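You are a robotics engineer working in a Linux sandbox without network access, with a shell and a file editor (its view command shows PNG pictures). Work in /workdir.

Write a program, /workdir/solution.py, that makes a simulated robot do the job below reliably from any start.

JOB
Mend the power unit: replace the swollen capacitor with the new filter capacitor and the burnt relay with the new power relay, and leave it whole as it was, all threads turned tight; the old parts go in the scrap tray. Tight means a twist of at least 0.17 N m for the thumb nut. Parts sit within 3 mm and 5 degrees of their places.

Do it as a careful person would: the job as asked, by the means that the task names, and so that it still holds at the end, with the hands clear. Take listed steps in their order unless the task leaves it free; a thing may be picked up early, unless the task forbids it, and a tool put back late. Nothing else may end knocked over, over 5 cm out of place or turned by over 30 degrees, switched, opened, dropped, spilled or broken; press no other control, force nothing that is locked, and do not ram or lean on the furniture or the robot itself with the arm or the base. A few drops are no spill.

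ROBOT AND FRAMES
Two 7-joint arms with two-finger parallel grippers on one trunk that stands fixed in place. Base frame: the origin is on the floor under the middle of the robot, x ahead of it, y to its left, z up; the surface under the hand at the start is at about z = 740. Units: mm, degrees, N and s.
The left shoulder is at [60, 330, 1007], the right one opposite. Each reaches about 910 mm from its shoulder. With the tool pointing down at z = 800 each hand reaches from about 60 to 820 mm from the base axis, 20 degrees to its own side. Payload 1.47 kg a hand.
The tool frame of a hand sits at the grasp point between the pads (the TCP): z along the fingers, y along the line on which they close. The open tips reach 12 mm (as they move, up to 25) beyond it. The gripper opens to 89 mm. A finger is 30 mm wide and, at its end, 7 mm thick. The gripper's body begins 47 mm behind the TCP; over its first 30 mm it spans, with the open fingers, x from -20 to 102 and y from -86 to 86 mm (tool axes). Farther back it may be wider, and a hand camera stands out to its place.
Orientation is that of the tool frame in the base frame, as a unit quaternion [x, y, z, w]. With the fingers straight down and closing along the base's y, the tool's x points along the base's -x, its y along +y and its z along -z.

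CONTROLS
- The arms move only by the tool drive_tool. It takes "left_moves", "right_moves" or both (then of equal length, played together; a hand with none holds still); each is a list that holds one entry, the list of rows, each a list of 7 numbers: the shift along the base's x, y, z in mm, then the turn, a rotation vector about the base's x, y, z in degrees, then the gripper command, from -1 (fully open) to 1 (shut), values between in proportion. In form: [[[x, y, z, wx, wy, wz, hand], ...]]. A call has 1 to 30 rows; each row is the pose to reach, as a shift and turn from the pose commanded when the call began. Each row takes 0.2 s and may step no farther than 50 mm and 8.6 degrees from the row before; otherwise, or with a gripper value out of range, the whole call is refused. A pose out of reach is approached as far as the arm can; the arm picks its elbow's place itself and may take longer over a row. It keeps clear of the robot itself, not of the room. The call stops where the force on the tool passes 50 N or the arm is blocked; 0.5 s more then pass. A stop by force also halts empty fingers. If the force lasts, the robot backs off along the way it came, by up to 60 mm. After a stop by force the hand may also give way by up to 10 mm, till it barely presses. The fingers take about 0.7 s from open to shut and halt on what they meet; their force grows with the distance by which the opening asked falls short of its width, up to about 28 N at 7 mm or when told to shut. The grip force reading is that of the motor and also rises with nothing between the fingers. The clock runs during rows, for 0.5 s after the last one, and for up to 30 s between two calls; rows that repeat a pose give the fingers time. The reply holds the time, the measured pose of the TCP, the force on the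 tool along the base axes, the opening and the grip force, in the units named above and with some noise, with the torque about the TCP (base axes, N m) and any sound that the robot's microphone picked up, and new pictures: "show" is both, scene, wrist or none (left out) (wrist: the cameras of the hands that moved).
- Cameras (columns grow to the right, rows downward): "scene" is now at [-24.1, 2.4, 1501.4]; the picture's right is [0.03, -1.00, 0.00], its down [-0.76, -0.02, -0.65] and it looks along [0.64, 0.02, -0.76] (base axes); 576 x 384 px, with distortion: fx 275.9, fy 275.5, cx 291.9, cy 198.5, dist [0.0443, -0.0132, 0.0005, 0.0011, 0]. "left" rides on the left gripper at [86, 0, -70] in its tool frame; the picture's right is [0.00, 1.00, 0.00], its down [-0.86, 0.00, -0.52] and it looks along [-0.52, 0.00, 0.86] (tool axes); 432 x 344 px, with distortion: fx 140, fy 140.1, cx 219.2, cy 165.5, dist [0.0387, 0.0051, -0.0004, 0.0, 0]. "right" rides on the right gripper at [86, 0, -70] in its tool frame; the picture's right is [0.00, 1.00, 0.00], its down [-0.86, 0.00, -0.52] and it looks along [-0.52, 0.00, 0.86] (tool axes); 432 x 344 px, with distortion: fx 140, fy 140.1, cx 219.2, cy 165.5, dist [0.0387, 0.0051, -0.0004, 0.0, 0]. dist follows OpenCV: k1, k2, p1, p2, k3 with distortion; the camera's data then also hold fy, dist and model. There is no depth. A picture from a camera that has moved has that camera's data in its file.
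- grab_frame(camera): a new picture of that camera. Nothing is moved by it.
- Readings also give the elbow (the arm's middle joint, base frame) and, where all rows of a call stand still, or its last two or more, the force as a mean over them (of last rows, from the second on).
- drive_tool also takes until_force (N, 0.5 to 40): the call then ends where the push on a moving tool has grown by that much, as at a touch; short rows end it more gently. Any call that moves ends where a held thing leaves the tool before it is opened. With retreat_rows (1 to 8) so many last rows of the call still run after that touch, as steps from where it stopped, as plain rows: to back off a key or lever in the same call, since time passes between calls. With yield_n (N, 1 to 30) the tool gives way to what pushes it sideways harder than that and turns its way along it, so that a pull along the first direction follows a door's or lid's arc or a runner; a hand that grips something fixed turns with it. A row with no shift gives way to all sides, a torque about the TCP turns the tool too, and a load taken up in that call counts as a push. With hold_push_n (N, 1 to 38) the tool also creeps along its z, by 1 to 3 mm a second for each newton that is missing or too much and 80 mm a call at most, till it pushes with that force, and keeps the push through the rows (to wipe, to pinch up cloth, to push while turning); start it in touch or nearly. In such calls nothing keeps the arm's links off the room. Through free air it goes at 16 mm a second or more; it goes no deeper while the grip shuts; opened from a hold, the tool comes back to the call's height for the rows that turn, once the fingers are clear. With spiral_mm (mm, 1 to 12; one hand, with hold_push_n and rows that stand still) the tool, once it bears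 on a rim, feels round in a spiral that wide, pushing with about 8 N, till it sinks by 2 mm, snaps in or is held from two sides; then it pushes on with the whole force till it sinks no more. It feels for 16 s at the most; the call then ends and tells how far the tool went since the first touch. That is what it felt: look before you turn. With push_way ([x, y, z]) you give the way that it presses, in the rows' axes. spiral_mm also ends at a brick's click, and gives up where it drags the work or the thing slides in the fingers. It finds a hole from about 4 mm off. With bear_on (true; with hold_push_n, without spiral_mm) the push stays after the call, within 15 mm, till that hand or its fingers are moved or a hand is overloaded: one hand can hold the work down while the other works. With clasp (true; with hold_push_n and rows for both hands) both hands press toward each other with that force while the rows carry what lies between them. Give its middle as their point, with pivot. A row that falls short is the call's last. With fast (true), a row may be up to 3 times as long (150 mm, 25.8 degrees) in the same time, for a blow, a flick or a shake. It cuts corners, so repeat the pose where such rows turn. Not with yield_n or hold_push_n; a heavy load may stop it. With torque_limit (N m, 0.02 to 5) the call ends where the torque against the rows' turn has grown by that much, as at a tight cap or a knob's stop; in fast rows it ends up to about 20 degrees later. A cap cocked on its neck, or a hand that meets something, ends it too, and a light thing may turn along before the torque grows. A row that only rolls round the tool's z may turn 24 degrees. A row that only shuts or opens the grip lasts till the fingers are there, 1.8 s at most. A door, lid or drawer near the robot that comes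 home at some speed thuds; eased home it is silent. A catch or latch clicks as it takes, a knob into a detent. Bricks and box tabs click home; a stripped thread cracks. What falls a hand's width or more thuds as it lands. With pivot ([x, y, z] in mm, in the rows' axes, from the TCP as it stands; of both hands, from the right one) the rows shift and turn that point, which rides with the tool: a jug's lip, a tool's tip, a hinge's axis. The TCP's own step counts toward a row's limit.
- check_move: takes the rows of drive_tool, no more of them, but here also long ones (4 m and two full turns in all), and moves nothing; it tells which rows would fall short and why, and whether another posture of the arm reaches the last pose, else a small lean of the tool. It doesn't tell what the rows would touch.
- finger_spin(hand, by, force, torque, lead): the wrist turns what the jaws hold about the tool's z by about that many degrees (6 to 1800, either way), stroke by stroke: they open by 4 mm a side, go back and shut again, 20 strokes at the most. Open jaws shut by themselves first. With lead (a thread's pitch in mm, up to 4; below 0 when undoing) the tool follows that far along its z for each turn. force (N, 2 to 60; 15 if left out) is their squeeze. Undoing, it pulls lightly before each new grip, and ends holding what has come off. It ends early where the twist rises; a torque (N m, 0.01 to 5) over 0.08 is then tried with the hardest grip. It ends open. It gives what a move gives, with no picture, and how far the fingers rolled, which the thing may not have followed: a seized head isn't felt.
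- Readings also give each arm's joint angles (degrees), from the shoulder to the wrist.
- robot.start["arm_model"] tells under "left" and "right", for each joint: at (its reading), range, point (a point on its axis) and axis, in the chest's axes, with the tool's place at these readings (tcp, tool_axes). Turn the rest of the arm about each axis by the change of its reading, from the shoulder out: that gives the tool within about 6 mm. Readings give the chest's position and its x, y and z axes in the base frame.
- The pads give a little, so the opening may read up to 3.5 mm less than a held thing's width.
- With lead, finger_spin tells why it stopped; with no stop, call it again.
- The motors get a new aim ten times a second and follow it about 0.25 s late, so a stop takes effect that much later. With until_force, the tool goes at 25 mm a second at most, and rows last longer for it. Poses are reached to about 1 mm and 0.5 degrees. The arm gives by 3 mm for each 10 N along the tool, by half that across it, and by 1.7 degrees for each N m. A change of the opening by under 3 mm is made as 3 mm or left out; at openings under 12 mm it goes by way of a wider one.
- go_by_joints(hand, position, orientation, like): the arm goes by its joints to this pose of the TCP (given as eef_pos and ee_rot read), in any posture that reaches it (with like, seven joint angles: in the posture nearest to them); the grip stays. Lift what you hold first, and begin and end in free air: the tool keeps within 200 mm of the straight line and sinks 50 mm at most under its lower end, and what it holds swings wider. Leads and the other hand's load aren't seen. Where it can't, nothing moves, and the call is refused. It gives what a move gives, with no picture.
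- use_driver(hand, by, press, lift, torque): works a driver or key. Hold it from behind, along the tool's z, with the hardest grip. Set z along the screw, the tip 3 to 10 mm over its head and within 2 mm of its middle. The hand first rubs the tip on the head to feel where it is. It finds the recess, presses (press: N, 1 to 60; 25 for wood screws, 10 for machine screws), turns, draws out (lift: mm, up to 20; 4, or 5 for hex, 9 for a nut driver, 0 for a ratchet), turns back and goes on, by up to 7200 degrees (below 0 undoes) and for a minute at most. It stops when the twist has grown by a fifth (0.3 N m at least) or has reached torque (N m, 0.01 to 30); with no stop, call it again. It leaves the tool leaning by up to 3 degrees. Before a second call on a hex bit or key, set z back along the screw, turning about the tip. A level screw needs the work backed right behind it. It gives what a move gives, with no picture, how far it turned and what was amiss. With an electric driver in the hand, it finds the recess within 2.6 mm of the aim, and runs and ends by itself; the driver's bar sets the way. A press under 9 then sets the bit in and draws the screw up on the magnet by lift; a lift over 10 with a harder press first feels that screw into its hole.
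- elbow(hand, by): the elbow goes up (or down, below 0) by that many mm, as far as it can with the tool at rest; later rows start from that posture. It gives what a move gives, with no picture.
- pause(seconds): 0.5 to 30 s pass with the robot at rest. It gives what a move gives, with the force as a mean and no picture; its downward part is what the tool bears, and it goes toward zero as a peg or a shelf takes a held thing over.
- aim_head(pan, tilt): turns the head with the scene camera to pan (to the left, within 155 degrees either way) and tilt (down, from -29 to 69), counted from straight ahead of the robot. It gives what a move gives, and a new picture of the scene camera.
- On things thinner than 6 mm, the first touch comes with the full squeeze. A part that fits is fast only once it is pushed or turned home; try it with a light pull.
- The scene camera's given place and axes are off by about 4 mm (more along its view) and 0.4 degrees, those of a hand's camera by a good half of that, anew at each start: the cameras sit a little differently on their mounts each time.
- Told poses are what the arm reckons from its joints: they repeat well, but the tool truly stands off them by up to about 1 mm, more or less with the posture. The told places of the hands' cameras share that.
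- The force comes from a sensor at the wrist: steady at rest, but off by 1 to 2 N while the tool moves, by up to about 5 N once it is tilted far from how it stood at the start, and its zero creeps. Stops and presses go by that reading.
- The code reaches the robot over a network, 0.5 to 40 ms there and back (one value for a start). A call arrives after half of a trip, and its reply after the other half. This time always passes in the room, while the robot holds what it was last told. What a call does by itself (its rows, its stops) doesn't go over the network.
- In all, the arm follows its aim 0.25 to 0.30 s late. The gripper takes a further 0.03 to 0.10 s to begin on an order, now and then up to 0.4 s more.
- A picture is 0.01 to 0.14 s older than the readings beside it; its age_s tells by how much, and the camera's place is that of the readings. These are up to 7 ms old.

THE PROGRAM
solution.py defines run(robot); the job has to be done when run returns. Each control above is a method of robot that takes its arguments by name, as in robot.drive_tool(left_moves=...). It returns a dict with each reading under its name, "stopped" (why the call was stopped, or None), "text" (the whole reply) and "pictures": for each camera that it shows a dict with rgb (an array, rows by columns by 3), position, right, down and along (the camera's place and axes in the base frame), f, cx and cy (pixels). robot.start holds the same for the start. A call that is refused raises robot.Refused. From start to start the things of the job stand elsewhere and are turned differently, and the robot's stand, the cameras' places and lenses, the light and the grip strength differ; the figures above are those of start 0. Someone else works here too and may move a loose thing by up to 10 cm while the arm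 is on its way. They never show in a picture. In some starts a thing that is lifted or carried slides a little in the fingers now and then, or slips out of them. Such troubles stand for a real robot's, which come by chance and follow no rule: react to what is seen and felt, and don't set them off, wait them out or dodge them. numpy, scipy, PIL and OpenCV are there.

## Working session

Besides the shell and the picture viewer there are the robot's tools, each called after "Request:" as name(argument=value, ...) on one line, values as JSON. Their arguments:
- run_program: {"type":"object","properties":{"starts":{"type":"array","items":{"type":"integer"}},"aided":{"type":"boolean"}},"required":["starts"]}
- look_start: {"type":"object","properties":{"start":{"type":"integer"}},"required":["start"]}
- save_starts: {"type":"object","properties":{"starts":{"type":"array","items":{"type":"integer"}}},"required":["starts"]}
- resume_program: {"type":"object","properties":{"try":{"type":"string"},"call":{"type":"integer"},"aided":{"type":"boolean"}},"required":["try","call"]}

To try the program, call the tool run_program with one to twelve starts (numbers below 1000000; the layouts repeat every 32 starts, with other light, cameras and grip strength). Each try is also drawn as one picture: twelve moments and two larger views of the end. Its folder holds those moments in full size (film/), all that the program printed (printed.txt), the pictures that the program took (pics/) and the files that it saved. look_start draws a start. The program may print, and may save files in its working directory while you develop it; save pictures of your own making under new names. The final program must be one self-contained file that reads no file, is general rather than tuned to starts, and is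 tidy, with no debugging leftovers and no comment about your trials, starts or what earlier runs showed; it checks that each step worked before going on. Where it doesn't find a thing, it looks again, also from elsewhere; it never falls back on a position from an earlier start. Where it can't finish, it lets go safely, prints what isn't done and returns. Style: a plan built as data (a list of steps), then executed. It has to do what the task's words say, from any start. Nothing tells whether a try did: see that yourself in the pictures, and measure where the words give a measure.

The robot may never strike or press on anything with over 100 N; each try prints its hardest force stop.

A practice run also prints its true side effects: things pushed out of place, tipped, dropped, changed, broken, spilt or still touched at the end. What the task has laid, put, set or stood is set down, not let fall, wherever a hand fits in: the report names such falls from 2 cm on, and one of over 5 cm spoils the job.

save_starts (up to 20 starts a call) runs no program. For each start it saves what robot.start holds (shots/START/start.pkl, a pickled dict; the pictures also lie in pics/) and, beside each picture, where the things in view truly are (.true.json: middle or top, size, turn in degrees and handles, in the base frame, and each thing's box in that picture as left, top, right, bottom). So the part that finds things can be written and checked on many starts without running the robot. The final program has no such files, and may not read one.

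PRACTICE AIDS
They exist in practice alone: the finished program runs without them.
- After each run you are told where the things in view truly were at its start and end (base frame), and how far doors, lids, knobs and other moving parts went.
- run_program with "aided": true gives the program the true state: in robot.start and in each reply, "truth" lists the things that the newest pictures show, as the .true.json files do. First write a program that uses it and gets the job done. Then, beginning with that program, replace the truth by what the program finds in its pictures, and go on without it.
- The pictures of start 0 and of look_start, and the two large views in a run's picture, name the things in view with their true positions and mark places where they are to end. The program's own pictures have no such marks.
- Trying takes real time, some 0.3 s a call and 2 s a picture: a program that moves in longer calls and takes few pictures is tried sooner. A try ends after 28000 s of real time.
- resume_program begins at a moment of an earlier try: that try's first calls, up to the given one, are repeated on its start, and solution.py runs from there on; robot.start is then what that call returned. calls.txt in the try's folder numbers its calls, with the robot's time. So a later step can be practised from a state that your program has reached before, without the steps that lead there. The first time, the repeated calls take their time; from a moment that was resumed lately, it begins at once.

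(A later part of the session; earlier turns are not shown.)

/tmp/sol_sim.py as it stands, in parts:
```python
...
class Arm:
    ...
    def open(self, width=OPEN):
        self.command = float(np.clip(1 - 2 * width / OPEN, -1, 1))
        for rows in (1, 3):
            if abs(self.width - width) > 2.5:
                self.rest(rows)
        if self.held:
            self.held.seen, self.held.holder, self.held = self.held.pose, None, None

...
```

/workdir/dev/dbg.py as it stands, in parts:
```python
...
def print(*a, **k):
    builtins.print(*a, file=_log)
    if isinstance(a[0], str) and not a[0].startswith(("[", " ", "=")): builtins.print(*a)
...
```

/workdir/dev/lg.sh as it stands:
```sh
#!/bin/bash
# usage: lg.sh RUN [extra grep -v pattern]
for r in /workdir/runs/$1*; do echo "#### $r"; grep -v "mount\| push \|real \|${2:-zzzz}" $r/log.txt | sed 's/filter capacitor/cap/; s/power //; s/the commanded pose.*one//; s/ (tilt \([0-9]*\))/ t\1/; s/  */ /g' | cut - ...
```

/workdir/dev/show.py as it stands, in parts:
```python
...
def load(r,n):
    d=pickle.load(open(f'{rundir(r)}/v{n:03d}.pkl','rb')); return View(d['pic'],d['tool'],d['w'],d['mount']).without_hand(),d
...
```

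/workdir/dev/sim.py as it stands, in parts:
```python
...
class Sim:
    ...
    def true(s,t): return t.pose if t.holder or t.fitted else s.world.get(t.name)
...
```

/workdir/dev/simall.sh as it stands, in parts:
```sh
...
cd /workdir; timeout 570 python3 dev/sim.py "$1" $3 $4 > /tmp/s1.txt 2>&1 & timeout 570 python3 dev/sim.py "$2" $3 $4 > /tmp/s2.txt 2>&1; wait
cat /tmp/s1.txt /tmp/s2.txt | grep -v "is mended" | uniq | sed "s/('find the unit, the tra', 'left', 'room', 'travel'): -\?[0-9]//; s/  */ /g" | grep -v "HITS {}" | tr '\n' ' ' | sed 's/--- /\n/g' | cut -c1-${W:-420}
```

View /workdir/runs/031_start10/film.png

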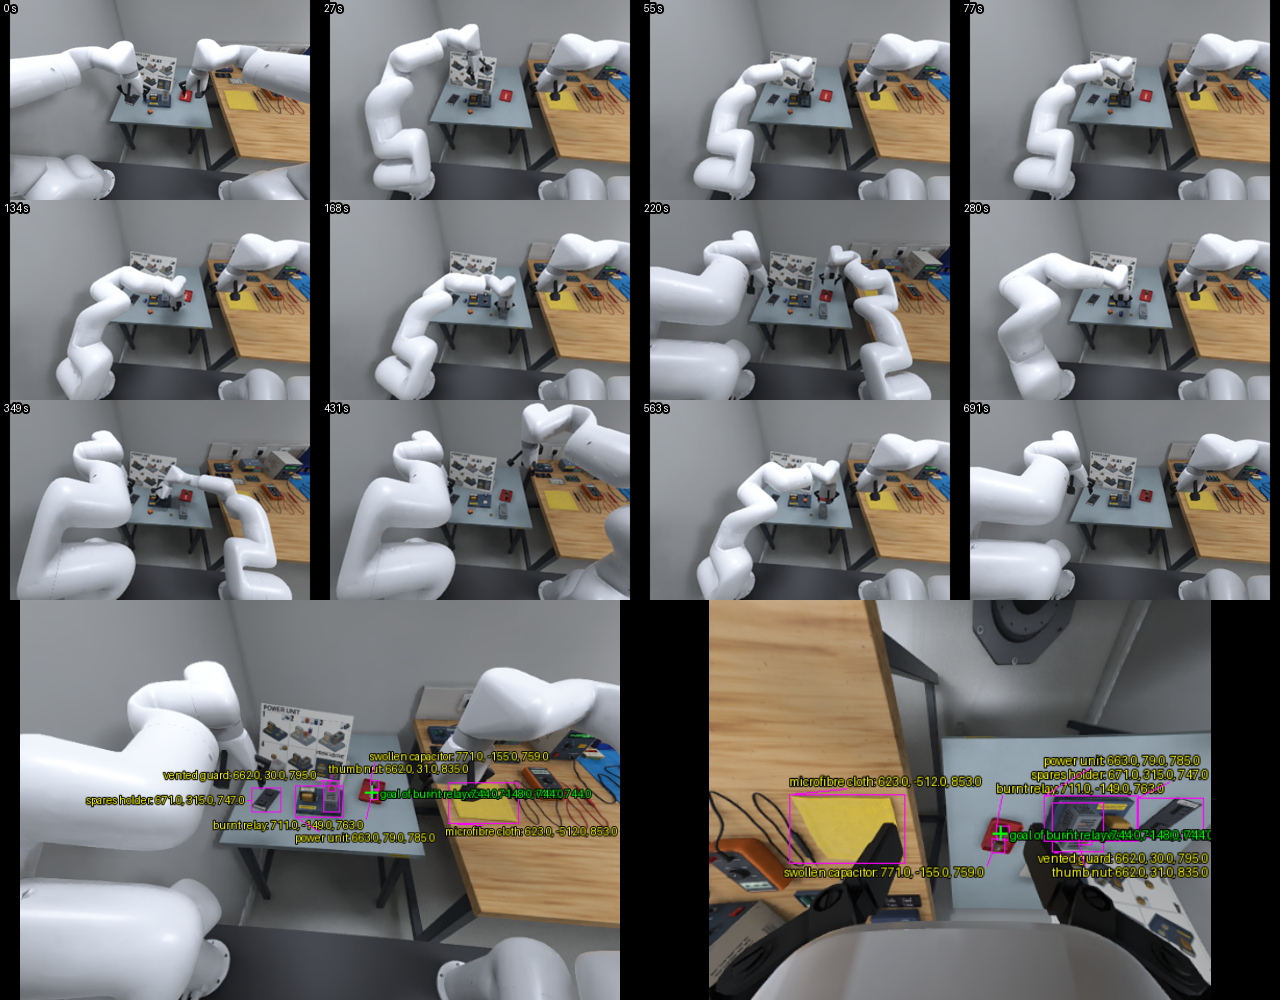

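```bash
cd /workdir; grep -l -i "clamp" -r shots/*/pics/*.true.json runs/*/printed.txt 2>/dev/null | head; python3 - <<'E'
import json,glob,collections
c=collections.Counter()
for f in glob.glob('/workdir/shots/*/pics/*.true.json'):
    d=json.load(open(f))
    for t in d['things']: c[t['name']]+=1
print(c); print(d.keys())
E
dev/lg.sh 031_start9 | sed -n '/put the guard back/,$p'
```

```text
Counter({'vented guard': 96, 'filter capacitor': 96, 'power relay': 96, 'thumb nut': 96, 'psu scrap': 96, 'scrap tray': 90, 'power unit': 90, 'spares holder': 78, 'burnt relay': 66, 'microfibre cloth': 36})
dict_keys(['time_s', 'things'])
== put the guard back [287 496s]
[298 515s] v23 spot guard at [510. -74.1 767.3] yaw -179.9 tilt 0 ERR [ 0. 0.9 -0.7] yaw 0.1 t0 [1.72, 1.72, 1.72] 1.6s
[305 527s] v24 spot guard at [509.9 -74.9 767.4] yaw -179.8 tilt 0 ERR [-0.1 0.1 -0.6] yaw 0.2 t0 [1.62, 1.61, 1.61] 1.5s
[309 535s] shut left 55.9 grip 28.0 [-0.6 -0.1 1.7]
 pick left ('use', array([ 0.1, 0.2, -89.8]))
 carried in 3 calls: least x over edge 151, top 127
[315 556s] v25 held guard moved [ 0.3 -0. 0.1] [-0. -0.2 -0. ] ERR [-0.9 -0.6 1.5] yaw 0.6 t1
[315 556s] v25 spot unit at [664.2 128.6 785.1] yaw -90.5 tilt 0 ERR [ 0.2 -0.4 0.1] yaw 0.5 t0 [1.16, 1.16, 1.16] 0.5s
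[319 560s] v26 held guard moved [ 0. -0. -0.1] [-0. 0.1 -0. ] ERR [ 0.5 -0.2 0.7] yaw 0.6 t1
 [322 565s] touch [0. 5. 0.] xyh [0.3 4.5 8.5] rot [-0.3 0.2 0. ] F [-0.4 -0.2 2. ] T [ 50. -50. 0.] ([664.0, 85.0, 804.0], -91.0, 1)
 [324 567s] touch [0. 0. 0.] xyh [ 0. -0.3 7.4] rot [-0.3 0.2 0. ] F [-0.2 -0.2 0.1] T [ 30. -50. 0.] ([664.0, 81.0, 803.0], -91.0, 1)
 [326 570s] touch [0. 0. 1.5] xyh [-0.1 0.2 4.7] rot [-0.3 0.2 1.5] F [-0. 0. 1.4] T [ 60. -20. -80.] ([664.0, 81.0, 801.0], -89.0, 1)
 [328 572s] touch [ 0. 0. -1.5] xyh [0.1 0.5 4.5] rot [-0. -0.2 -1.5] F [-0.4 -0.2 1.5] T [100. -30. 100.] ([664.0, 81.0, 800.0], -92.0, 0)
 [330 574s] touch [0. 0. 3.] xyh [ 0.1 -0.2 5.9] rot [ 0.1 -0.1 3. ] F [0.1 0. 1.7] T [40. 10. 0.] ([664.0, 80.0, 802.0], -88.0, 0)
 [332 576s] touch [ 0. 0. -3.] xyh [0.2 0.3 7.4] rot [ 0.1 0.1 -2.8] F [-0.2 0. 0.4] T [ 10. -60. 0.] ([664.0, 81.0, 803.0], -94.0, 0)
 [334 579s] touch [0. 0. 4.5] xyh [0.1 0.2 6.1] rot [0.1 0.1 4.4] F [-0.2 0.1 1.8] T [ 10. -10. -10.] ([664.0, 81.0, 802.0], -86.0, 0)
 [336 581s] touch [ 0. 0. -4.5] xyh [0.1 0.1 6.2] rot [ 0.1 -0.1 -4.2] F [-0. -0.4 0.9] T [ 0. -40. 20.] ([664.0, 81.0, 802.0], -95.0, 0)
put the guard back: the guard won't go down over its pegs
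[341 586s] v27 held guard moved [0.1 0. 0. ] [ 0. -0.3 -0. ] ERR [-0.4 -0.6 0.5] yaw 0.7 t0
[341 586s] v27 spot unit at [664.2 128.6 785.2] yaw -90.6 tilt 0 ERR [ 0.2 -0.4 0.2] yaw 0.4 t0 [1.11, 1.11, 1.11] 0.5s
[345 590s] v28 held guard moved [ 0.1 -0. -0.1] [0. 0.1 0. ] ERR [0.3 0.5 0.8] yaw 0.3 t0
 [348 595s] touch [0. 5. 0.] xyh [0.6 5.1 8.7] rot [ 0.1 -0.1 -0.1] F [-0.1 0.3 1.9] T [-20. 40. 0.] ([664.0, 86.0, 805.0], -91.0, 0)
 [350 597s] touch [0. 0. 0.] xyh [-0. 0. 6.8] rot [ 0.1 -0. -0.1] F [0. 0.4 0.4] T [-60. 10. 10.] ([664.0, 80.0, 803.0], -91.0, 0)
 [352 600s] touch [0. 0. 1.5] xyh [0.1 0.6 4.2] rot [ 0.2 -0.1 1.1] F [0.4 0.3 1.2] T [ 30. 90. -120.] ([664.0, 81.0, 800.0], -90.0, 0)
 [354 602s] touch [ 0. 0. -1.5] xyh [0.1 0.5 3.8] rot [ 0.3 -0.1 -1. ] F [0. 1.1 1.3] T [-20. 30. 110.] ([664.0, 81.0, 800.0], -92.0, 0)
 [356 604s] touch [0. 0. 3.] xyh [-0.3 -0.3 5.8] rot [ 0.2 -0. 3. ] F [-0.1 0.2 2.1] T [-10. 40. -20.] ([664.0, 80.0, 802.0], -88.0, 0)
 [358 606s] touch [ 0. 0. -3.] xyh [-0. 0. 7.1] rot [ 0.2 -0. -3.2] F [ 0. -0. -0.4] T [ 0. 20. 0.] ([664.0, 80.0, 803.0], -94.0, 0)
 [360 609s] touch [0. 0. 4.5] xyh [-0.1 0.3 6.5] rot [0.2 0.1 4.4] F [ 0. 0.1 -0.1] T [ 0. 10. 0.] ([664.0, 81.0, 802.0], -86.0, 0)
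 [362 611s] touch [ 0. 0. -4.5] xyh [0.1 0.2 7.7] rot [ 0.3 -0. -4.4] F [-1.1 1.1 1.2] T [-30. 10. 0.] ([664.0, 80.0, 804.0], -95.0, 0)
put the guard back: the guard won't go down over its pegs
[367 616s] v29 held guard moved [-0.1 -0. 0.1] [ 0. -0.2 -0.1] ERR [-0.4 -0.7 1.3] yaw 0.3 t0
[367 616s] v29 spot unit at [664.1 128.8 785.2] yaw -90.6 tilt 0 ERR [ 0.1 -0.2 0.2] yaw 0.4 t0 [1.11, 1.1, 1.1] 0.5s
[371 620s] v30 held guard moved [ 0.1 -0. -0.1] [-0. 0.1 -0. ] ERR [0.3 0.2 1.2] yaw 0.3 t1
 [374 625s] touch [0. 5. 0.] xyh [1.2 4.3 8.5] rot [-0.1 0.1 -0.1] F [0.4 0.1 1. ] T [-30. 50. 0.] ([665.0, 85.0, 804.0], -91.0, 0)
 [376 628s] touch [0. 0. 0.] xyh [-0.2 -0.5 6.7] rot [-0.1 0.2 -0.1] F [ 0. 0.3 -0.4] T [10. 70. 0.] ([664.0, 80.0, 803.0], -91.0, 0)
 [378 630s] touch [0. 0. 1.5] xyh [-0.1 0.1 7.6] rot [-0.1 0.2 1.3] F [-1. 0.7 0.9] T [-10. 30. 0.] ([664.0, 81.0, 804.0], -89.0, 0)
 [380 632s] touch [ 0. 0. -1.5] xyh [0.3 0.4 4. ] rot [ 0.1 -0. -1.2] F [ 0.2 -0.3 1.1] T [50. 20. 80.] ([664.0, 81.0, 800.0], -92.0, 0)
 [382 635s] touch [0. 0. 3.] xyh [ 0. -0.2 5.6] rot [0. 0.1 2.7] F [0.3 0.2 1.3] T [-20. 100. -30.] ([664.0, 80.0, 802.0], -88.0, 0)
 [384 637s] touch [ 0. 0. -3.] xyh [-0.1 -0.3 6.8] rot [ 0.1 0.1 -2.8] F [-0.4 0.6 -0.7] T [-40. 10. 0.] ([664.0, 80.0, 803.0], -94.0, 0)
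 [386 639s] touch [0. 0. 4.5] xyh [ 0.3 -0.1 7.5] rot [0.2 0.1 4.6] F [ 0.2 -0. -0.1] T [ 0. 30. 0.] ([664.0, 81.0, 803.0], -86.0, 0)
 [388 642s] touch [ 0. 0. -4.5] xyh [ 0.2 -0.1 5.9] rot [ 0.1 -0. -4.4] F [-0.7 -0.1 1.2] T [ 60. -40. 0.] ([664.0, 81.0, 802.0], -95.0, 0)
put the guard back: the guard won't go down over its pegs
[393 647s] v31 held guard moved [-0.1 -0. 0.1] [ 0. -0.2 -0. ] ERR [ 0.2 -0.3 0.9] yaw 0.4 t0
[393 647s] v31 spot unit at [664.2 128.9 785.4] yaw -90.6 tilt 0 ERR [ 0.2 -0.1 0.4] yaw 0.4 t0 [1.15, 1.14, 1.14] 0.5s
[397 650s] v32 held guard moved [ 0. 0. -0.1] [ 0. 0.1 -0. ] ERR [-0.5 0.3 0.7] yaw 0.4 t0
 [400 655s] touch [0. 5. 0.] xyh [1. 4.9 8.6] rot [0.1 0. 0. ] F [-0.3 0.3 1.1] T [-40. -20. -20.] ([665.0, 86.0, 805.0], -91.0, 0)
 [402 658s] touch [0. 0. 0.] xyh [0.3 0.1 8.1] rot [0.1 0. 0. ] F [-0.3 -0.2 -0.6] T [ 20. -50. -20.] ([664.0, 81.0, 804.0], -91.0, 0)
 [404 661s] touch [-1.6 0. 0. ] xyh [-0.1 -0.5 -1. ] rot [ 0. -0.2 0.2] F [-0.1 0.4 1. ] T [ -50. -200. 20.] ([664.0, 81.0, 795.0], -91.0, 0)
 [404 661s] let go xyh [-0.1 -0.5 -1. ] rot [ 0. -0.2 0.2] F [-0.1 0.4 1. ] T [ -50. -200. 20.] ([664.0, 81.0, 795.0], -91.0, 0)
== screw the thumb nut tight [407 665s]
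[411 668s] v33 spot thumb nut at [525.1 29.8 746. ] yaw -269.6 tilt 0 ERR [ 0.1 -0.2 0. ] yaw -138.6 t0 [1.57, 1.57, 1.56] 0.4s
[415 672s] v34 spot thumb nut at [524.7 29.9 746.1] yaw 88.4 tilt 0 ERR [-0.3 -0.1 0.1] yaw -140.6 t0 [1.6, 1.58, 1.58] 0.4s
[419 678s] shut left 22.0 grip 28.3 [-0.8 -0.4 1.4]
 pick left ('use', array([ 0. , 0.1, -1.6]))
[423 686s] v35 held thumb nut moved [ 0.4 -0. 0.4] [-0. 0. -0.] ERR [-0.3 0.1 0.8] yaw 39.5 t1
[423 686s] v35 spot unit at [664.1 129.4 784.4] yaw -90.5 tilt 0 ERR [ 0.1 0.4 -0.6] yaw 0.5 t0 [1.02, 1.02, 1.02] 0.6s
 [426 691s] touch [0. 5. 0.] xyh [0.4 4.3 6.8] rot [-0.2 -0.3 0.1] F [ 0.2 -0.1 0.6] T [ 0. -20. 10.] ([664.0, 86.0, 837.0], -130.0, 1)
 [428 693s] touch [0. 0. 0.] xyh [-0.7 -0.8 5.1] rot [-0.2 -0.3 0.1] F [-0.2 -0.8 0.4] T [80. 0. 10.] ([663.0, 81.0, 835.0], -132.0, 0)
[429 715s] finger_spin {'fingers rolled': 150.0, 'strokes': 3} None z 854.9 w 32.7
== take the hands clear [430 717s]
The unit is mended.
```

```bash
cd /workdir; grep -il clamp -r runs --include=*.txt --include=*.json | head; dev/lg.sh 031_start10 "held\|traced\|shut\|key" ; cat /tmp/d1.txt | wc -l
```

```text
#### /workdir/runs/031_start10
== find the unit, the tray and the new parts [0 0s]
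[10 14s] v2 spot unit at [664. 82. 784.6] yaw -90.2 tilt 0 ERR [-1. 2. -0.4] yaw -0.2 t0 [0.81, 0.76, 0.66] 0.5s
[10 14s] v2 spot scrap tray at [ 747.7 -144.5 750.6] yaw 167.2 tilt 0 [1.38, 1.36, 0.82] 0.3s
[10 14s] v2 spot poster at [820.9 195.3 751.4] yaw -101.3 tilt 0 [1.45, 1.17, 0.96] 1.1s
[10 14s] v2 spot cap at [650.8 207.6 755.6] yaw -14.8 tilt 90 ERR [-4.2 2.6 0.6] yaw -1.8 t90 [0.9, 0.75, 0.74] 1.5s
[10 14s] v2 spot relay at [541.7 141.6 753.7] yaw -53.4 tilt 90 ERR [ 6.7 -5.4 0.7] yaw -179.4 t90 [1.26, 1.23, 0.96] 1.4s
== take the thumb nut off [10 14s]
[17 30s] v3 spot unit at [665.4 80.7 784.8] yaw -89.9 tilt 0 ERR [ 0.4 0.7 -0.2] yaw 0.1 t0 [1.3, 1.29, 1.27] 0.6s
 room [40.0, -340.0]
 carried in 2 calls: least x over edge 85, top 34
 feel set_down short 14.8
== take the guard off [50 141s]
[55 148s] v4 spot unit at [665.6 80.6 784.9] yaw -89.9 tilt 0 ERR [ 0.6 0.6 -0.1] yaw 0.1 t0 [1.17, 1.17, 1.14] 0.3s
 feel set_down short 15.6
== pull the swollen capacitor [67 171s]
[76 188s] v5 spot unit at [664.1 79.4 784.7] yaw -90.1 tilt 0 ERR [-0.9 -0.6 -0.3] yaw -0.1 t0 [1.54, 1.54, 1.54] 0.7s
[82 197s] drive_tool {'heard': 'pop'} None z 838.8 w 29.9
== put the swollen capacitor in the scrap tray [83 198s]
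 carried in 8 calls: least x over edge 255, top 82
[93 209s] v6 spot scrap tray at [ 743.4 -148.8 751.6] yaw -13.3 tilt 0 ERR [ 0.4 -0.8 0.6] yaw -0.3 t0 [1.47, 1.47, 1.45] 0.3s
 feel set_down short 14.0
[104 221s] v7 spot scrap tray at [ 741.8 -148.3 751. ] yaw -13.1 tilt 0 ERR [-2.2 -0.3 -0. ] yaw -0.1 t0 [1.66, 1.66, 1.66] 0.3s
 tray 0 100 True
== plug in the cap [104 221s]
[115 239s] v8 spot cap at [652.9 205.7 755.6] yaw -13.1 tilt 90 ERR [-2.1 0.7 0.6] yaw -0.1 t90 [1.18, 1.18, 1.18] 1.0s
[121 251s] v9 spot cap at [653. 205.9 755.5] yaw -12.9 tilt 89 ERR [-2. 0.9 0.5] yaw 0.1 t90 [1.15, 1.15, 1.15] 1.0s
 pick left ('move', array([-11.9, -1.4, -12.7]))
 carried in 2 calls: least x over edge 85, top 55
 feel set_down short 16.4
[138 278s] v11 spot cap at [520.1 57.6 755.3] yaw -179.2 tilt 90 ERR [1.1 0.6 0.3] yaw 90.8 t90 [1.06, 1.05, 0.99] 1.0s
[142 286s] v12 spot cap at [518.6 57.9 755.4] yaw -180.0 tilt 91 ERR [-0.4 0.9 0.4] yaw 90.0 t90 [1.38, 1.38, 1.37] 0.9s
 pick left ('use', array([-0., -1., 0.]))
 carried in 3 calls: least x over edge 120, top 75
 carried in 16 calls: least x over edge 120, top 128
[195 360s] v16 spot unit at [663.7 78.6 784.8] yaw -91.6 tilt 0 ERR [-0.3 -0.4 -0.2] yaw -0.6 t0 [1.15, 1.14, 1.13] 0.4s
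 sockets [-0.1 0. 0. ]
 [198 365s] touch [ 0. 0. 10.] xyh [-0. 0.3 8.6] rot [-0.1 0.2 10.1] F [-0.6 -0.1 -0.1] T [ 10. -110. -10.] ([693.0, 30.0, 800.0], -88.0, 1)
 [199 367s] sweep -20 -> 5.3 xyh [-0.3 0.5 6.9] rot [-0.1 -0.2 5.3] F [ 0.8 -1. 1.3] T [ 50. -50. 90.] ([693.0, 30.0, 798.0], -93.0, 2)
 [200 368s] sweep 20 -> 9.4 xyh [-0.1 0.6 6.8] rot [-0.2 -0.4 9.4] F [-0. 0.2 1.7] T [ 0. -20. -70.] ([693.0, 30.0, 798.0], -89.0, 2)
[214 385s] drive_tool {'heard': 'snap'} None z 820.7 w 29.6
 [215 387s] let go xyh [-0.1 0.2 0.4] rot [ 0.3 -1.1 7.5] F [ 2.6 1.1 -1.1] T [ 30. -40. 0.] ([693.0, 30.0, 791.0], -91.0, 2)
== pull the burnt relay [218 390s]
[222 394s] v17 spot unit at [663.2 78.6 784.8] yaw -91.2 tilt 1 ERR [-0.8 -0.4 -0.2] yaw -0.2 t0 [1.71, 1.65, 1.65] 0.7s
[228 403s] drive_tool {'heard': 'pop'} None z 829.7 w 26.1
== put the burnt relay in the scrap tray [229 404s]
 carried in 8 calls: least x over edge 188, top 81
[239 414s] v18 spot scrap tray at [ 742.2 -146.2 751.3] yaw -13.3 tilt 0 ERR [-1.8 1.8 0.3] yaw -0.3 t0 [1.46, 1.43, 1.41] 0.3s
 feel set_down short 16.2
[250 427s] v19 spot scrap tray at [ 742.2 -148. 751.7] yaw -13.0 tilt 0 ERR [-1.8 0. 0.7] yaw -0.0 t0 [1.48, 1.48, 1.48] 0.3s
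 tray 100 200 True
== plug in the relay [250 427s]
[261 444s] v20 spot relay at [534.6 147.9 754.3] yaw 127.0 tilt 90 ERR [-0.4 0.9 1.3] yaw 1.0 t90 [1.59, 1.58, 1.25] 0.8s
[267 455s] v21 spot relay at [534.6 148.8 754.4] yaw 126.8 tilt 91 ERR [-0.4 1.8 1.4] yaw 0.8 t90 [1.59, 1.59, 1.59] 0.7s
 pick left ('use', array([ 1. , -0.5, -53.4]))
 carried in 8 calls: least x over edge 107, top 74
 carried in 8 calls: least x over edge 121, top 87
[315 513s] v25 spot unit at [661.9 78.7 784.5] yaw -91.4 tilt 0 ERR [-1.1 -0.3 -0.5] yaw -0.4 t0 [1.7, 1.7, 1.7] 0.8s
 sockets [ 0.1 0.1 -0. ]
 [318 518s] touch [0. 0. 3.] xyh [0. 0.5 7.5] rot [-0. -0. 3.] F [1. 0.4 0.3] T [-70. -10. -40.] ([631.0, 32.0, 797.0], -88.0, 0)
 [319 519s] sweep -6 -> -0.1 xyh [-0.1 0.9 6.2] rot [ 0.1 0.1 -0.1] F [0.4 0.1 1.1] T [-30. -10. 10.] ([631.0, 32.0, 795.0], -92.0, 0)
 [320 520s] sweep 6 -> 1.5 xyh [0. 0.8 6.6] rot [ 0.1 -0. 1.5] F [0.2 0.3 1.6] T [-20. -10. -60.] ([631.0, 32.0, 796.0], -90.0, 0)
[333 536s] drive_tool {'heard': 'snap'} None z 813.9 w 26.1
 [334 538s] let go xyh [-0.1 0.1 -0.7] rot [ 0.3 -0.5 -0. ] F [ 1.7 1.1 -2.1] T [ 0. -60. 50.] ([631.0, 32.0, 788.0], -91.0, 1)
== put the guard back [337 541s]
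[349 560s] v26 spot guard at [ 554.1 -110.1 767.5] yaw -90.0 tilt 0 ERR [ 0.1 0.9 -0.5] yaw -0.0 t0 [1.72, 1.72, 1.72] 1.6s
[353 565s] v27 spot guard at [ 554. -110.2 767.6] yaw -89.9 tilt 0 ERR [ 0. 0.8 -0.4] yaw 0.1 t0 [1.72, 1.72, 1.72] 1.4s
 pick left ('use', array([ 0.1, -0. , 0.1]))
 carried in 8 calls: least x over edge 125, top 137
[368 586s] v28 spot unit at [663.3 78.7 785.2] yaw -91.2 tilt 0 ERR [ 0.3 -0.3 0.2] yaw -0.2 t0 [1.22, 1.22, 1.21] 0.5s
 [375 595s] touch [0. 5. 0.] xyh [0.3 3.9 8.3] rot [-0.1 0.1 0.2] F [0.2 0.2 1.8] T [-20. 80. 0.] ([662.0, 34.0, 804.0], -91.0, 0)
 [377 598s] touch [0. 0. 0.] xyh [ 0.2 -0. -1.1] rot [-0. 0.1 0.1] F [0.6 0.6 1.1] T [60. 60. 10.] ([662.0, 30.0, 795.0], -91.0, 0)
 [377 598s] let go xyh [ 0.2 -0. -1.1] rot [-0. 0.1 0.1] F [0.6 0.6 1.1] T [60. 60. 10.] ([662.0, 30.0, 795.0], -91.0, 0)
== screw the thumb nut tight [380 602s]
[384 606s] v30 spot thumb nut at [525.3 -20.1 745.4] yaw 86.6 tilt 0 ERR [ 0.3 0.9 -0.6] yaw -145.4 t0 [1.69, 1.67, 1.67] 0.4s
[388 609s] v31 spot thumb nut at [525.2 -20.3 745.4] yaw 86.7 tilt 0 ERR [ 0.2 0.7 -0.6] yaw -145.3 t0 [1.71, 1.71, 1.71] 0.4s
 pick left ('use', array([ 0.2, 0.3, -3.3]))
screw the thumb nut tight: the thumb nut slipped out of the left hand
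[401 627s] v32 spot thumb nut at [610.6 -39.7 746.8] yaw 61.6 tilt 180 ERR [1.6 0.3 0.8] yaw -158.4 t0 [1.65, 1.65, 1.65] 0.9s
[404 630s] v33 spot thumb nut at [610.7 -39.5 746.8] yaw 61.7 tilt 180 ERR [1.7 0.5 0.8] yaw -158.3 t0 [1.66, 1.66, 1.66] 0.9s
[408 637s] v34 spot thumb nut at [609.5 -40.4 747.1] yaw -119.0 tilt 0 ERR [ 0.5 -0.4 1.1] yaw 21.0 t0 [1.68, 1.65, 1.65] 0.6s
 pick left ('use', array([ 1.7, 2. , 91.1]))
[416 652s] v35 spot unit at [662.9 79.3 784.8] yaw -91.1 tilt 0 ERR [-0.1 0.3 -0.2] yaw -0.1 t0 [1.1, 1.09, 1.09] 0.6s
 [419 656s] touch [0. 5. 0.] xyh [0.2 4.9 7.1] rot [ 0.2 -0.1 0. ] F [0.3 0. 0.5] T [-30. 30. 0.] ([662.0, 36.0, 837.0], 128.0, 1)
 [421 659s] touch [0. 0. 0.] xyh [-0.1 -0.2 5.5] rot [ 0.1 -0.1 -0.1] F [0.2 0.2 0.7] T [-30. 60. 0.] ([662.0, 31.0, 835.0], 129.0, 0)
[422 680s] finger_spin {'fingers rolled': 150.0, 'strokes': 3} None z 854.4 w 32.8
== take the hands clear [423 682s]
The unit is mended.
234
```

```bash
cd /workdir; cat dev/show.py; python3 dev/show.py 031_start10 5:200 17:200 33:100 34:100 2>&1 | tail -3; cat /tmp/d1.txt | grep -v "is mended" | uniq | sed "s/('find the unit, the tra', 'left', 'room', 'travel'): -\?[0-9]//; s/  */ /g" | grep -v "HITS {}" | tr '\n' ' ' | sed 's/--- /\n/g' | grep "Not done\|Trace" | cut -c1-900
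```

```text
# usage: show.py run n[:size] ...   draws saved views with the fits made in them
from vis import *
SH={'power_u':UNIT,'scrap_t':TRAY,'poster':POSTER,'thumb_n':NUT,'guard':GUARD,'swollen':OLD_CAPACITOR,'burnt_r':OLD_RELAY,'filter_':CAPACITOR,'power_r':RELAY}
def rundir(r): return glob.glob(f'/workdir/runs/{r}*')[0]
def load(r,n):
    d=pickle.load(open(f'{rundir(r)}/v{n:03d}.pkl','rb')); return View(d['pic'],d['tool'],d['w'],d['mount']).without_hand(),d
if __name__=='__main__':
    ims=[]; r=None
    for a in sys.argv[1:]:
        if '_' in a: r=a; continue
        p=a.split(':'); n=int(p[0]); v,d=load(r,n)
        items=[(SH[f.split('/')[-1][5:-4]],pickle.load(open(f,'rb'))[1]) for f in sorted(glob.glob(f'{rundir(r)}/f{n:03d}_*'))]
        items=[i for i in items if i[1] is not None]; items.sort(key=lambda i:len(i[0].edges) if i[0] is not UNIT else 1e5)
        if len(p)>1:
            size=int(p[1]); c=(float(p[2]),float(p[3])) if len(p)>2 else None if items else (216,180)
            ims.append(draw(v,items,size,400/size,centre=c,text=f'{r} {n}'))
        else: ims.append(draw(v,items,(432,344),1.25,centre=(216,172),text=f'{r} {n}'))
    sheet(ims,3 if any(':' not in a and '_' not in a for a in sys.argv[1:]) else 4)
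start 1 seed 1 plug in the filter capacitor: the filter capacitor slipped out of the left hand plug in the filter capacitor: the filter capacitor slipped out of the right hand Can't plug in the filter capacitor: there is no free spot for the filter capacitor. clearing the right hand: there is no free spot for the filter capacitor Not done: plug in the filter capacitor; pull the burnt relay; put the burnt relay in the scrap tray; plug in the power relay; put the guard back; screw the thumb nut tight; take the hands clear  calls 222 looks 24 t 389 cpu 24 carried 1848 mean h 145 max h 543 least inland 76 risk 1.13  DROP filter capacitor h75 -> rel [-149. 2.] up [-1. 0. 0.]; offer [120. -30. 100.]; HIGHROUTE plug in the filter cap right; DROP filter capacitor h485 -> rel [ 110. -191.] up [-0. -1. 0.]; drag filter capacitor  HITS {('plug in the filter cap', 'right', 'table', 'withdraw'): -31,
start 2 seed 1 put the swollen capacitor in the scrap tray: the swollen capacitor slipped out of the right hand put the swollen capacitor in the scrap tray: the swollen capacitor won't come to lie well Can't put the swollen capacitor in the scrap tray: 6 attempts went wrong. put the burnt relay in the scrap tray: the burnt relay slipped out of the right hand Not done: put the swollen capacitor in the scrap tray  calls 1117 looks 84 t 1931 cpu 115 carried 2795 mean h 68 max h 139 least inland 84 risk 0.48  DROP swollen capacitor h36 -> rel [ 111. -107.] up [0. 0. 1.]; drag swollen capacitor; drag swollen capacitor; drag swollen capacitor; drag swollen capacitor; drag swollen capacitor; drag swollen capacitor; drag swollen capacitor; drag swollen capacitor; drag swollen capacitor; drag swollen capacitor; drag swollen capacitor; drag swollen capacitor; drag swollen capacitor; drag swollen c
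start 3 seed 1 plug in the filter capacitor: the filter capacitor slipped out of the right hand Can't plug in the filter capacitor: there is no free spot for the filter capacitor. clearing the left hand: there is no free spot for the filter capacitor Not done: plug in the filter capacitor; pull the burnt relay; put the burnt relay in the scrap tray; plug in the power relay; put the guard back; screw the thumb nut tight; take the hands clear  calls 176 looks 17 t 327 cpu 12 carried 1668 mean h 67 max h 136 least inland 83 risk 0.38  DROP thumb nut h59 -> rel [-83. 27.] up [-0. 0. -1.]; offer [120. -30. 100.]; DROP filter capacitor h29 -> rel [ -34. -173.] up [-0. 0. -1.]  HITS {, ('plug in the filter cap', 'left', 'table', 'withdraw'): -26, ('plug in the filter cap', 'left', 'power unit', 'withdraw'): -1, ('plug in the filter cap', 'left', 'scrap tray', 'withdraw'): -12} 
start 4 seed 1 put the swollen capacitor in the scrap tray: the swollen capacitor slipped out of the right hand plug in the filter capacitor: the filter capacitor slipped out of the right hand Can't plug in the filter capacitor: there is no free spot for the filter capacitor. clearing the left hand: there is no free spot for the filter capacitor Not done: plug in the filter capacitor; pull the burnt relay; put the burnt relay in the scrap tray; plug in the power relay; put the guard back; screw the thumb nut tight; take the hands clear  calls 202 looks 21 t 358 cpu 12 carried 1598 mean h 66 max h 139 least inland 85 risk 0.27  DROP swollen capacitor h68 -> rel [ 64. -122.] up [-0. 1. 0.]; offer [120. 90. 75.]; DROP filter capacitor h75 -> rel [ 121. -131.] up [0. 0. 1.]  HITS {, ('plug in the filter cap', 'left', 'table', 'withdraw'): -37, ('plug in the filter cap', 'left', 'power unit',
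start 5 seed 1 plug in the filter capacitor: the filter capacitor slipped out of the left hand plug in the power relay: the power relay slipped out of the left hand screw the thumb nut tight: the thumb nut slipped out of the left hand screw the thumb nut tight: the thumb nut won't come to lie well Can't screw the thumb nut tight: 6 attempts went wrong. Not done: screw the thumb nut tight; take the hands clear  calls 808 looks 90 t 1015 cpu 39 carried 5050 mean h 59 max h 137 least inland 49 risk 1.04  DROP filter capacitor h29 -> rel [-176. 144.] up [-0. 1. 0.]; offer [100. -90. 55.]; offer2 [120. -30. 100.]; laid power rel:move [100. 170.]; DROP power relay h68 -> rel [-91. -14.] up [1. 0. 0.]; drag power relay; offer [120. -30. 100.]; DROP thumb nut h25 -> rel [-132. -102.] up [-0. 0. -1.]; laid thumb nut:move [-155. 5.]; DROP thumb nut h23 -> rel [-145. -5.] up [ 0. -1. 0.]; laid thum
start 7 seed 1 take the guard off: the guard slipped out of the left hand plug in the filter capacitor: the filter capacitor slipped out of the left hand Can't plug in the filter capacitor: there is no free spot for the filter capacitor. clearing the left hand: there is no free spot for the filter capacitor Not done: plug in the filter capacitor; pull the burnt relay; put the burnt relay in the scrap tray; plug in the power relay; put the guard back; screw the thumb nut tight; take the hands clear  calls 172 looks 17 t 308 cpu 10 carried 1555 mean h 63 max h 139 least inland 85 risk 0.25  DROP guard h92 -> rel [ 15. -127.] up [0. 0. 1.]; DROP filter capacitor h63 -> rel [-132. -29.] up [0. 0. 1.]  HITS {, ('plug in the filter cap', 'left', 'table', 'withdraw'): -26} 
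start 8 seed 1 plug in the filter capacitor: the filter capacitor slipped out of the left hand Can't plug in the filter capacitor: there is no free spot for the filter capacitor. clearing the left hand: there is no free spot for the filter capacitor Not done: plug in the filter capacitor; pull the burnt relay; put the burnt relay in the scrap tray; plug in the power relay; put the guard back; screw the thumb nut tight; take the hands clear  calls 137 looks 14 t 261 cpu 8 carried 1170 mean h 69 max h 139 least inland 85 risk 0.25  DROP thumb nut h27 -> rel [-91. 38.] up [-0. 0. -1.]; DROP filter capacitor h35 -> rel [-119. 20.] up [0. 0. 1.]  HITS {('plug in the filter cap', 'left', 'table', 'withdraw'): -26} 
start 10 seed 1 take the guard off: the guard slipped out of the left hand plug in the power relay: the power relay slipped out of the right hand plug in the power relay: the power relay slipped out of the left hand put the guard back: the guard slipped out of the left hand put the guard back: the left arm has no free way to [ 540. -120. 821.] Can't put the guard back: 6 attempts went wrong. Not done: put the guard back; screw the thumb nut tight; take the hands clear  calls 452 looks 47 t 677 cpu 96 carried 2916 mean h 65 max h 139 least inland 85 risk 0.49  DROP thumb nut h23 -> rel [-101. -60.] up [0. 0. 1.]; DROP guard h63 -> rel [-111. -203.] up [0. 0. 1.]; laid filter ca:move [-140. 170.]; offer [120. 30. 75.]; offer [120. 30. 75.]; DROP power relay h48 -> rel [-125. 25.] up [-1. -0. 0.]; DROP power relay h32 -> rel [-118. 55.] up [-1. -0. 0.]; offer [120. 30. 75.]; DROP guard h28 
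start 11 seed 1 plug in the filter capacitor: the filter capacitor slipped out of the left hand Can't plug in the filter capacitor: there is no free spot for the filter capacitor. clearing the left hand: there is no free spot for the filter capacitor Not done: plug in the filter capacitor; pull the burnt relay; put the burnt relay in the scrap tray; plug in the power relay; put the guard back; screw the thumb nut tight; take the hands clear  calls 144 looks 14 t 251 cpu 8 carried 1180 mean h 64 max h 139 least inland 44 risk 0.23  DROP thumb nut h23 -> rel [-114. -93.] up [-0. 0. -1.]; DROP filter capacitor h41 -> rel [-112. 96.] up [-1. 1. 0.]  HITS {, ('plug in the filter cap', 'left', 'table', 'withdraw'): -24} 
start 12 seed 1 put the swollen capacitor in the scrap tray: the swollen capacitor slipped out of the right hand plug in the filter capacitor: the filter capacitor slipped out of the right hand plug in the filter capacitor: the filter capacitor slipped out of the left hand Can't plug in the filter capacitor: the filter capacitor is nowhere to be seen. Not done: plug in the filter capacitor; pull the burnt relay; put the burnt relay in the scrap tray; plug in the power relay; put the guard back; screw the thumb nut tight; take the hands clear  calls 532 looks 60 t 860 cpu 40 carried 3196 mean h 62 max h 139 least inland 85 risk 0.60  DROP swollen capacitor h58 -> rel [ 90. -80.] up [-1. -0. 0.]; drag swollen capacitor; offer [120. -30. 100.]; DROP filter capacitor h41 -> rel [ -18. -110.] up [-0. 0. -1.]; laid filter ca:move [-140. 35.]; laid filter ca:tip [-140. 35.]; offer [120. -30. 10
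start 13 seed 1 plug in the filter capacitor: the filter capacitor slipped out of the left hand Can't plug in the filter capacitor: there is no free spot for the filter capacitor. clearing the left hand: there is no free spot for the filter capacitor Not done: plug in the filter capacitor; pull the burnt relay; put the burnt relay in the scrap tray; plug in the power relay; put the guard back; screw the thumb nut tight; take the hands clear  calls 183 looks 20 t 327 cpu 15 carried 1673 mean h 60 max h 139 least inland 85 risk 0.22  laid filter ca:move [ 55. 200.]; DROP filter capacitor h33 -> rel [ 57. 113.] up [-0. 0. -1.]; laid filter ca:move [ 40. 185.]  HITS {, ('plug in the filter cap', 'left', 'table', 'withdraw'): -26} 
start 14 seed 1 take the guard off: the guard slipped out of the left hand plug in the filter capacitor: the filter capacitor slipped out of the left hand put the burnt relay in the scrap tray: the burnt relay slipped out of the right hand put the burnt relay in the scrap tray: the left arm has no free way to [ 521. -114. 878.] Can't put the burnt relay in the scrap tray: 6 attempts went wrong. plug in the power relay: the power relay slipped out of the right hand Can't plug in the power relay: the power relay is nowhere to be seen. Not done: put the burnt relay in the scrap tray; plug in the power relay; put the guard back; screw the thumb nut tight; take the hands clear  calls 440 looks 56 t 678 cpu 31 carried 2692 mean h 64 max h 139 least inland 84 risk 0.51  DROP thumb nut h44 -> rel [ -70. -107.] up [0. 0. 1.]; DROP guard h24 -> rel [-118. -171.] up [0. 0. 1.]; DROP filter capacito
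start 15 seed 1 take the guard off: the guard slipped out of the left hand put the swollen capacitor in the scrap tray: the swollen capacitor slipped out of the right hand plug in the filter capacitor: the filter capacitor slipped out of the left hand put the guard back: the guard won't come to lie well Can't put the guard back: 6 attempts went wrong. Not done: put the guard back; screw the thumb nut tight; take the hands clear  calls 868 looks 92 t 1021 cpu 51 carried 4028 mean h 69 max h 139 least inland 69 risk 1.58  DROP guard h30 -> rel [-117. -159.] up [ 0. -1. 0.]; DROP swollen capacitor h42 -> rel [ 12. -321.] up [-0. 1. 0.]; DROP filter capacitor h85 -> rel [-156. 54.] up [-0. -1. 0.]; offer [120. 90. 75.]; offer [120. -30. 100.]; laid guard:tip [-141. 34.]; laid guard:move [-141. 34.]; laid guard:move [-141. 34.]; laid guard:move [-141. 34.]; laid guard:move [-141. 34.]; laid g
start 16 seed 1 take the guard off: the guard slipped out of the left hand plug in the power relay: the right arm has no free way to [573. 238. 866.] Can't plug in the power relay: 6 attempts went wrong. Not done: plug in the power relay; put the guard back; screw the thumb nut tight; take the hands clear  calls 256 looks 27 t 405 cpu 26 carried 2464 mean h 75 max h 139 least inland 70 risk 0.41  DROP guard h104 -> rel [ 62. -138.] up [0. 0. 1.]; DROP guard h82 -> rel [ 96. -145.] up [ 0. -1. 0.]; DROP guard h50 -> rel [-50. 200.] up [0. 0. 1.]; offer [120. -30. 55.] 
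start 19 seed 1 take the guard off: the guard slipped out of the left hand plug in the power relay: the power relay slipped out of the right hand plug in the power relay: the power relay slipped out of the left hand plug in the power relay: the power relay slipped out of the right hand put the guard back: the left arm has no free way to [ 568. -193. 881.] screw the thumb nut tight: the thumb nut slipped out of the left hand screw the thumb nut tight: the thumb nut won't come to lie well Can't screw the thumb nut tight: 6 attempts went wrong. Not done: screw the thumb nut tight; take the hands clear  calls 1007 looks 110 t 1305 cpu 93 carried 5380 mean h 53 max h 139 least inland 72 risk 0.72  DROP guard h106 -> rel [ 6. -323.] up [0. 0. 1.]; laid filter ca:move [-140. 35.]; offer [120. -30. 75.]; offer [120. 30. 55.]; DROP power relay h74 -> rel [ -73. -106.] up [-0. 0. -1.]; DROP power 
```

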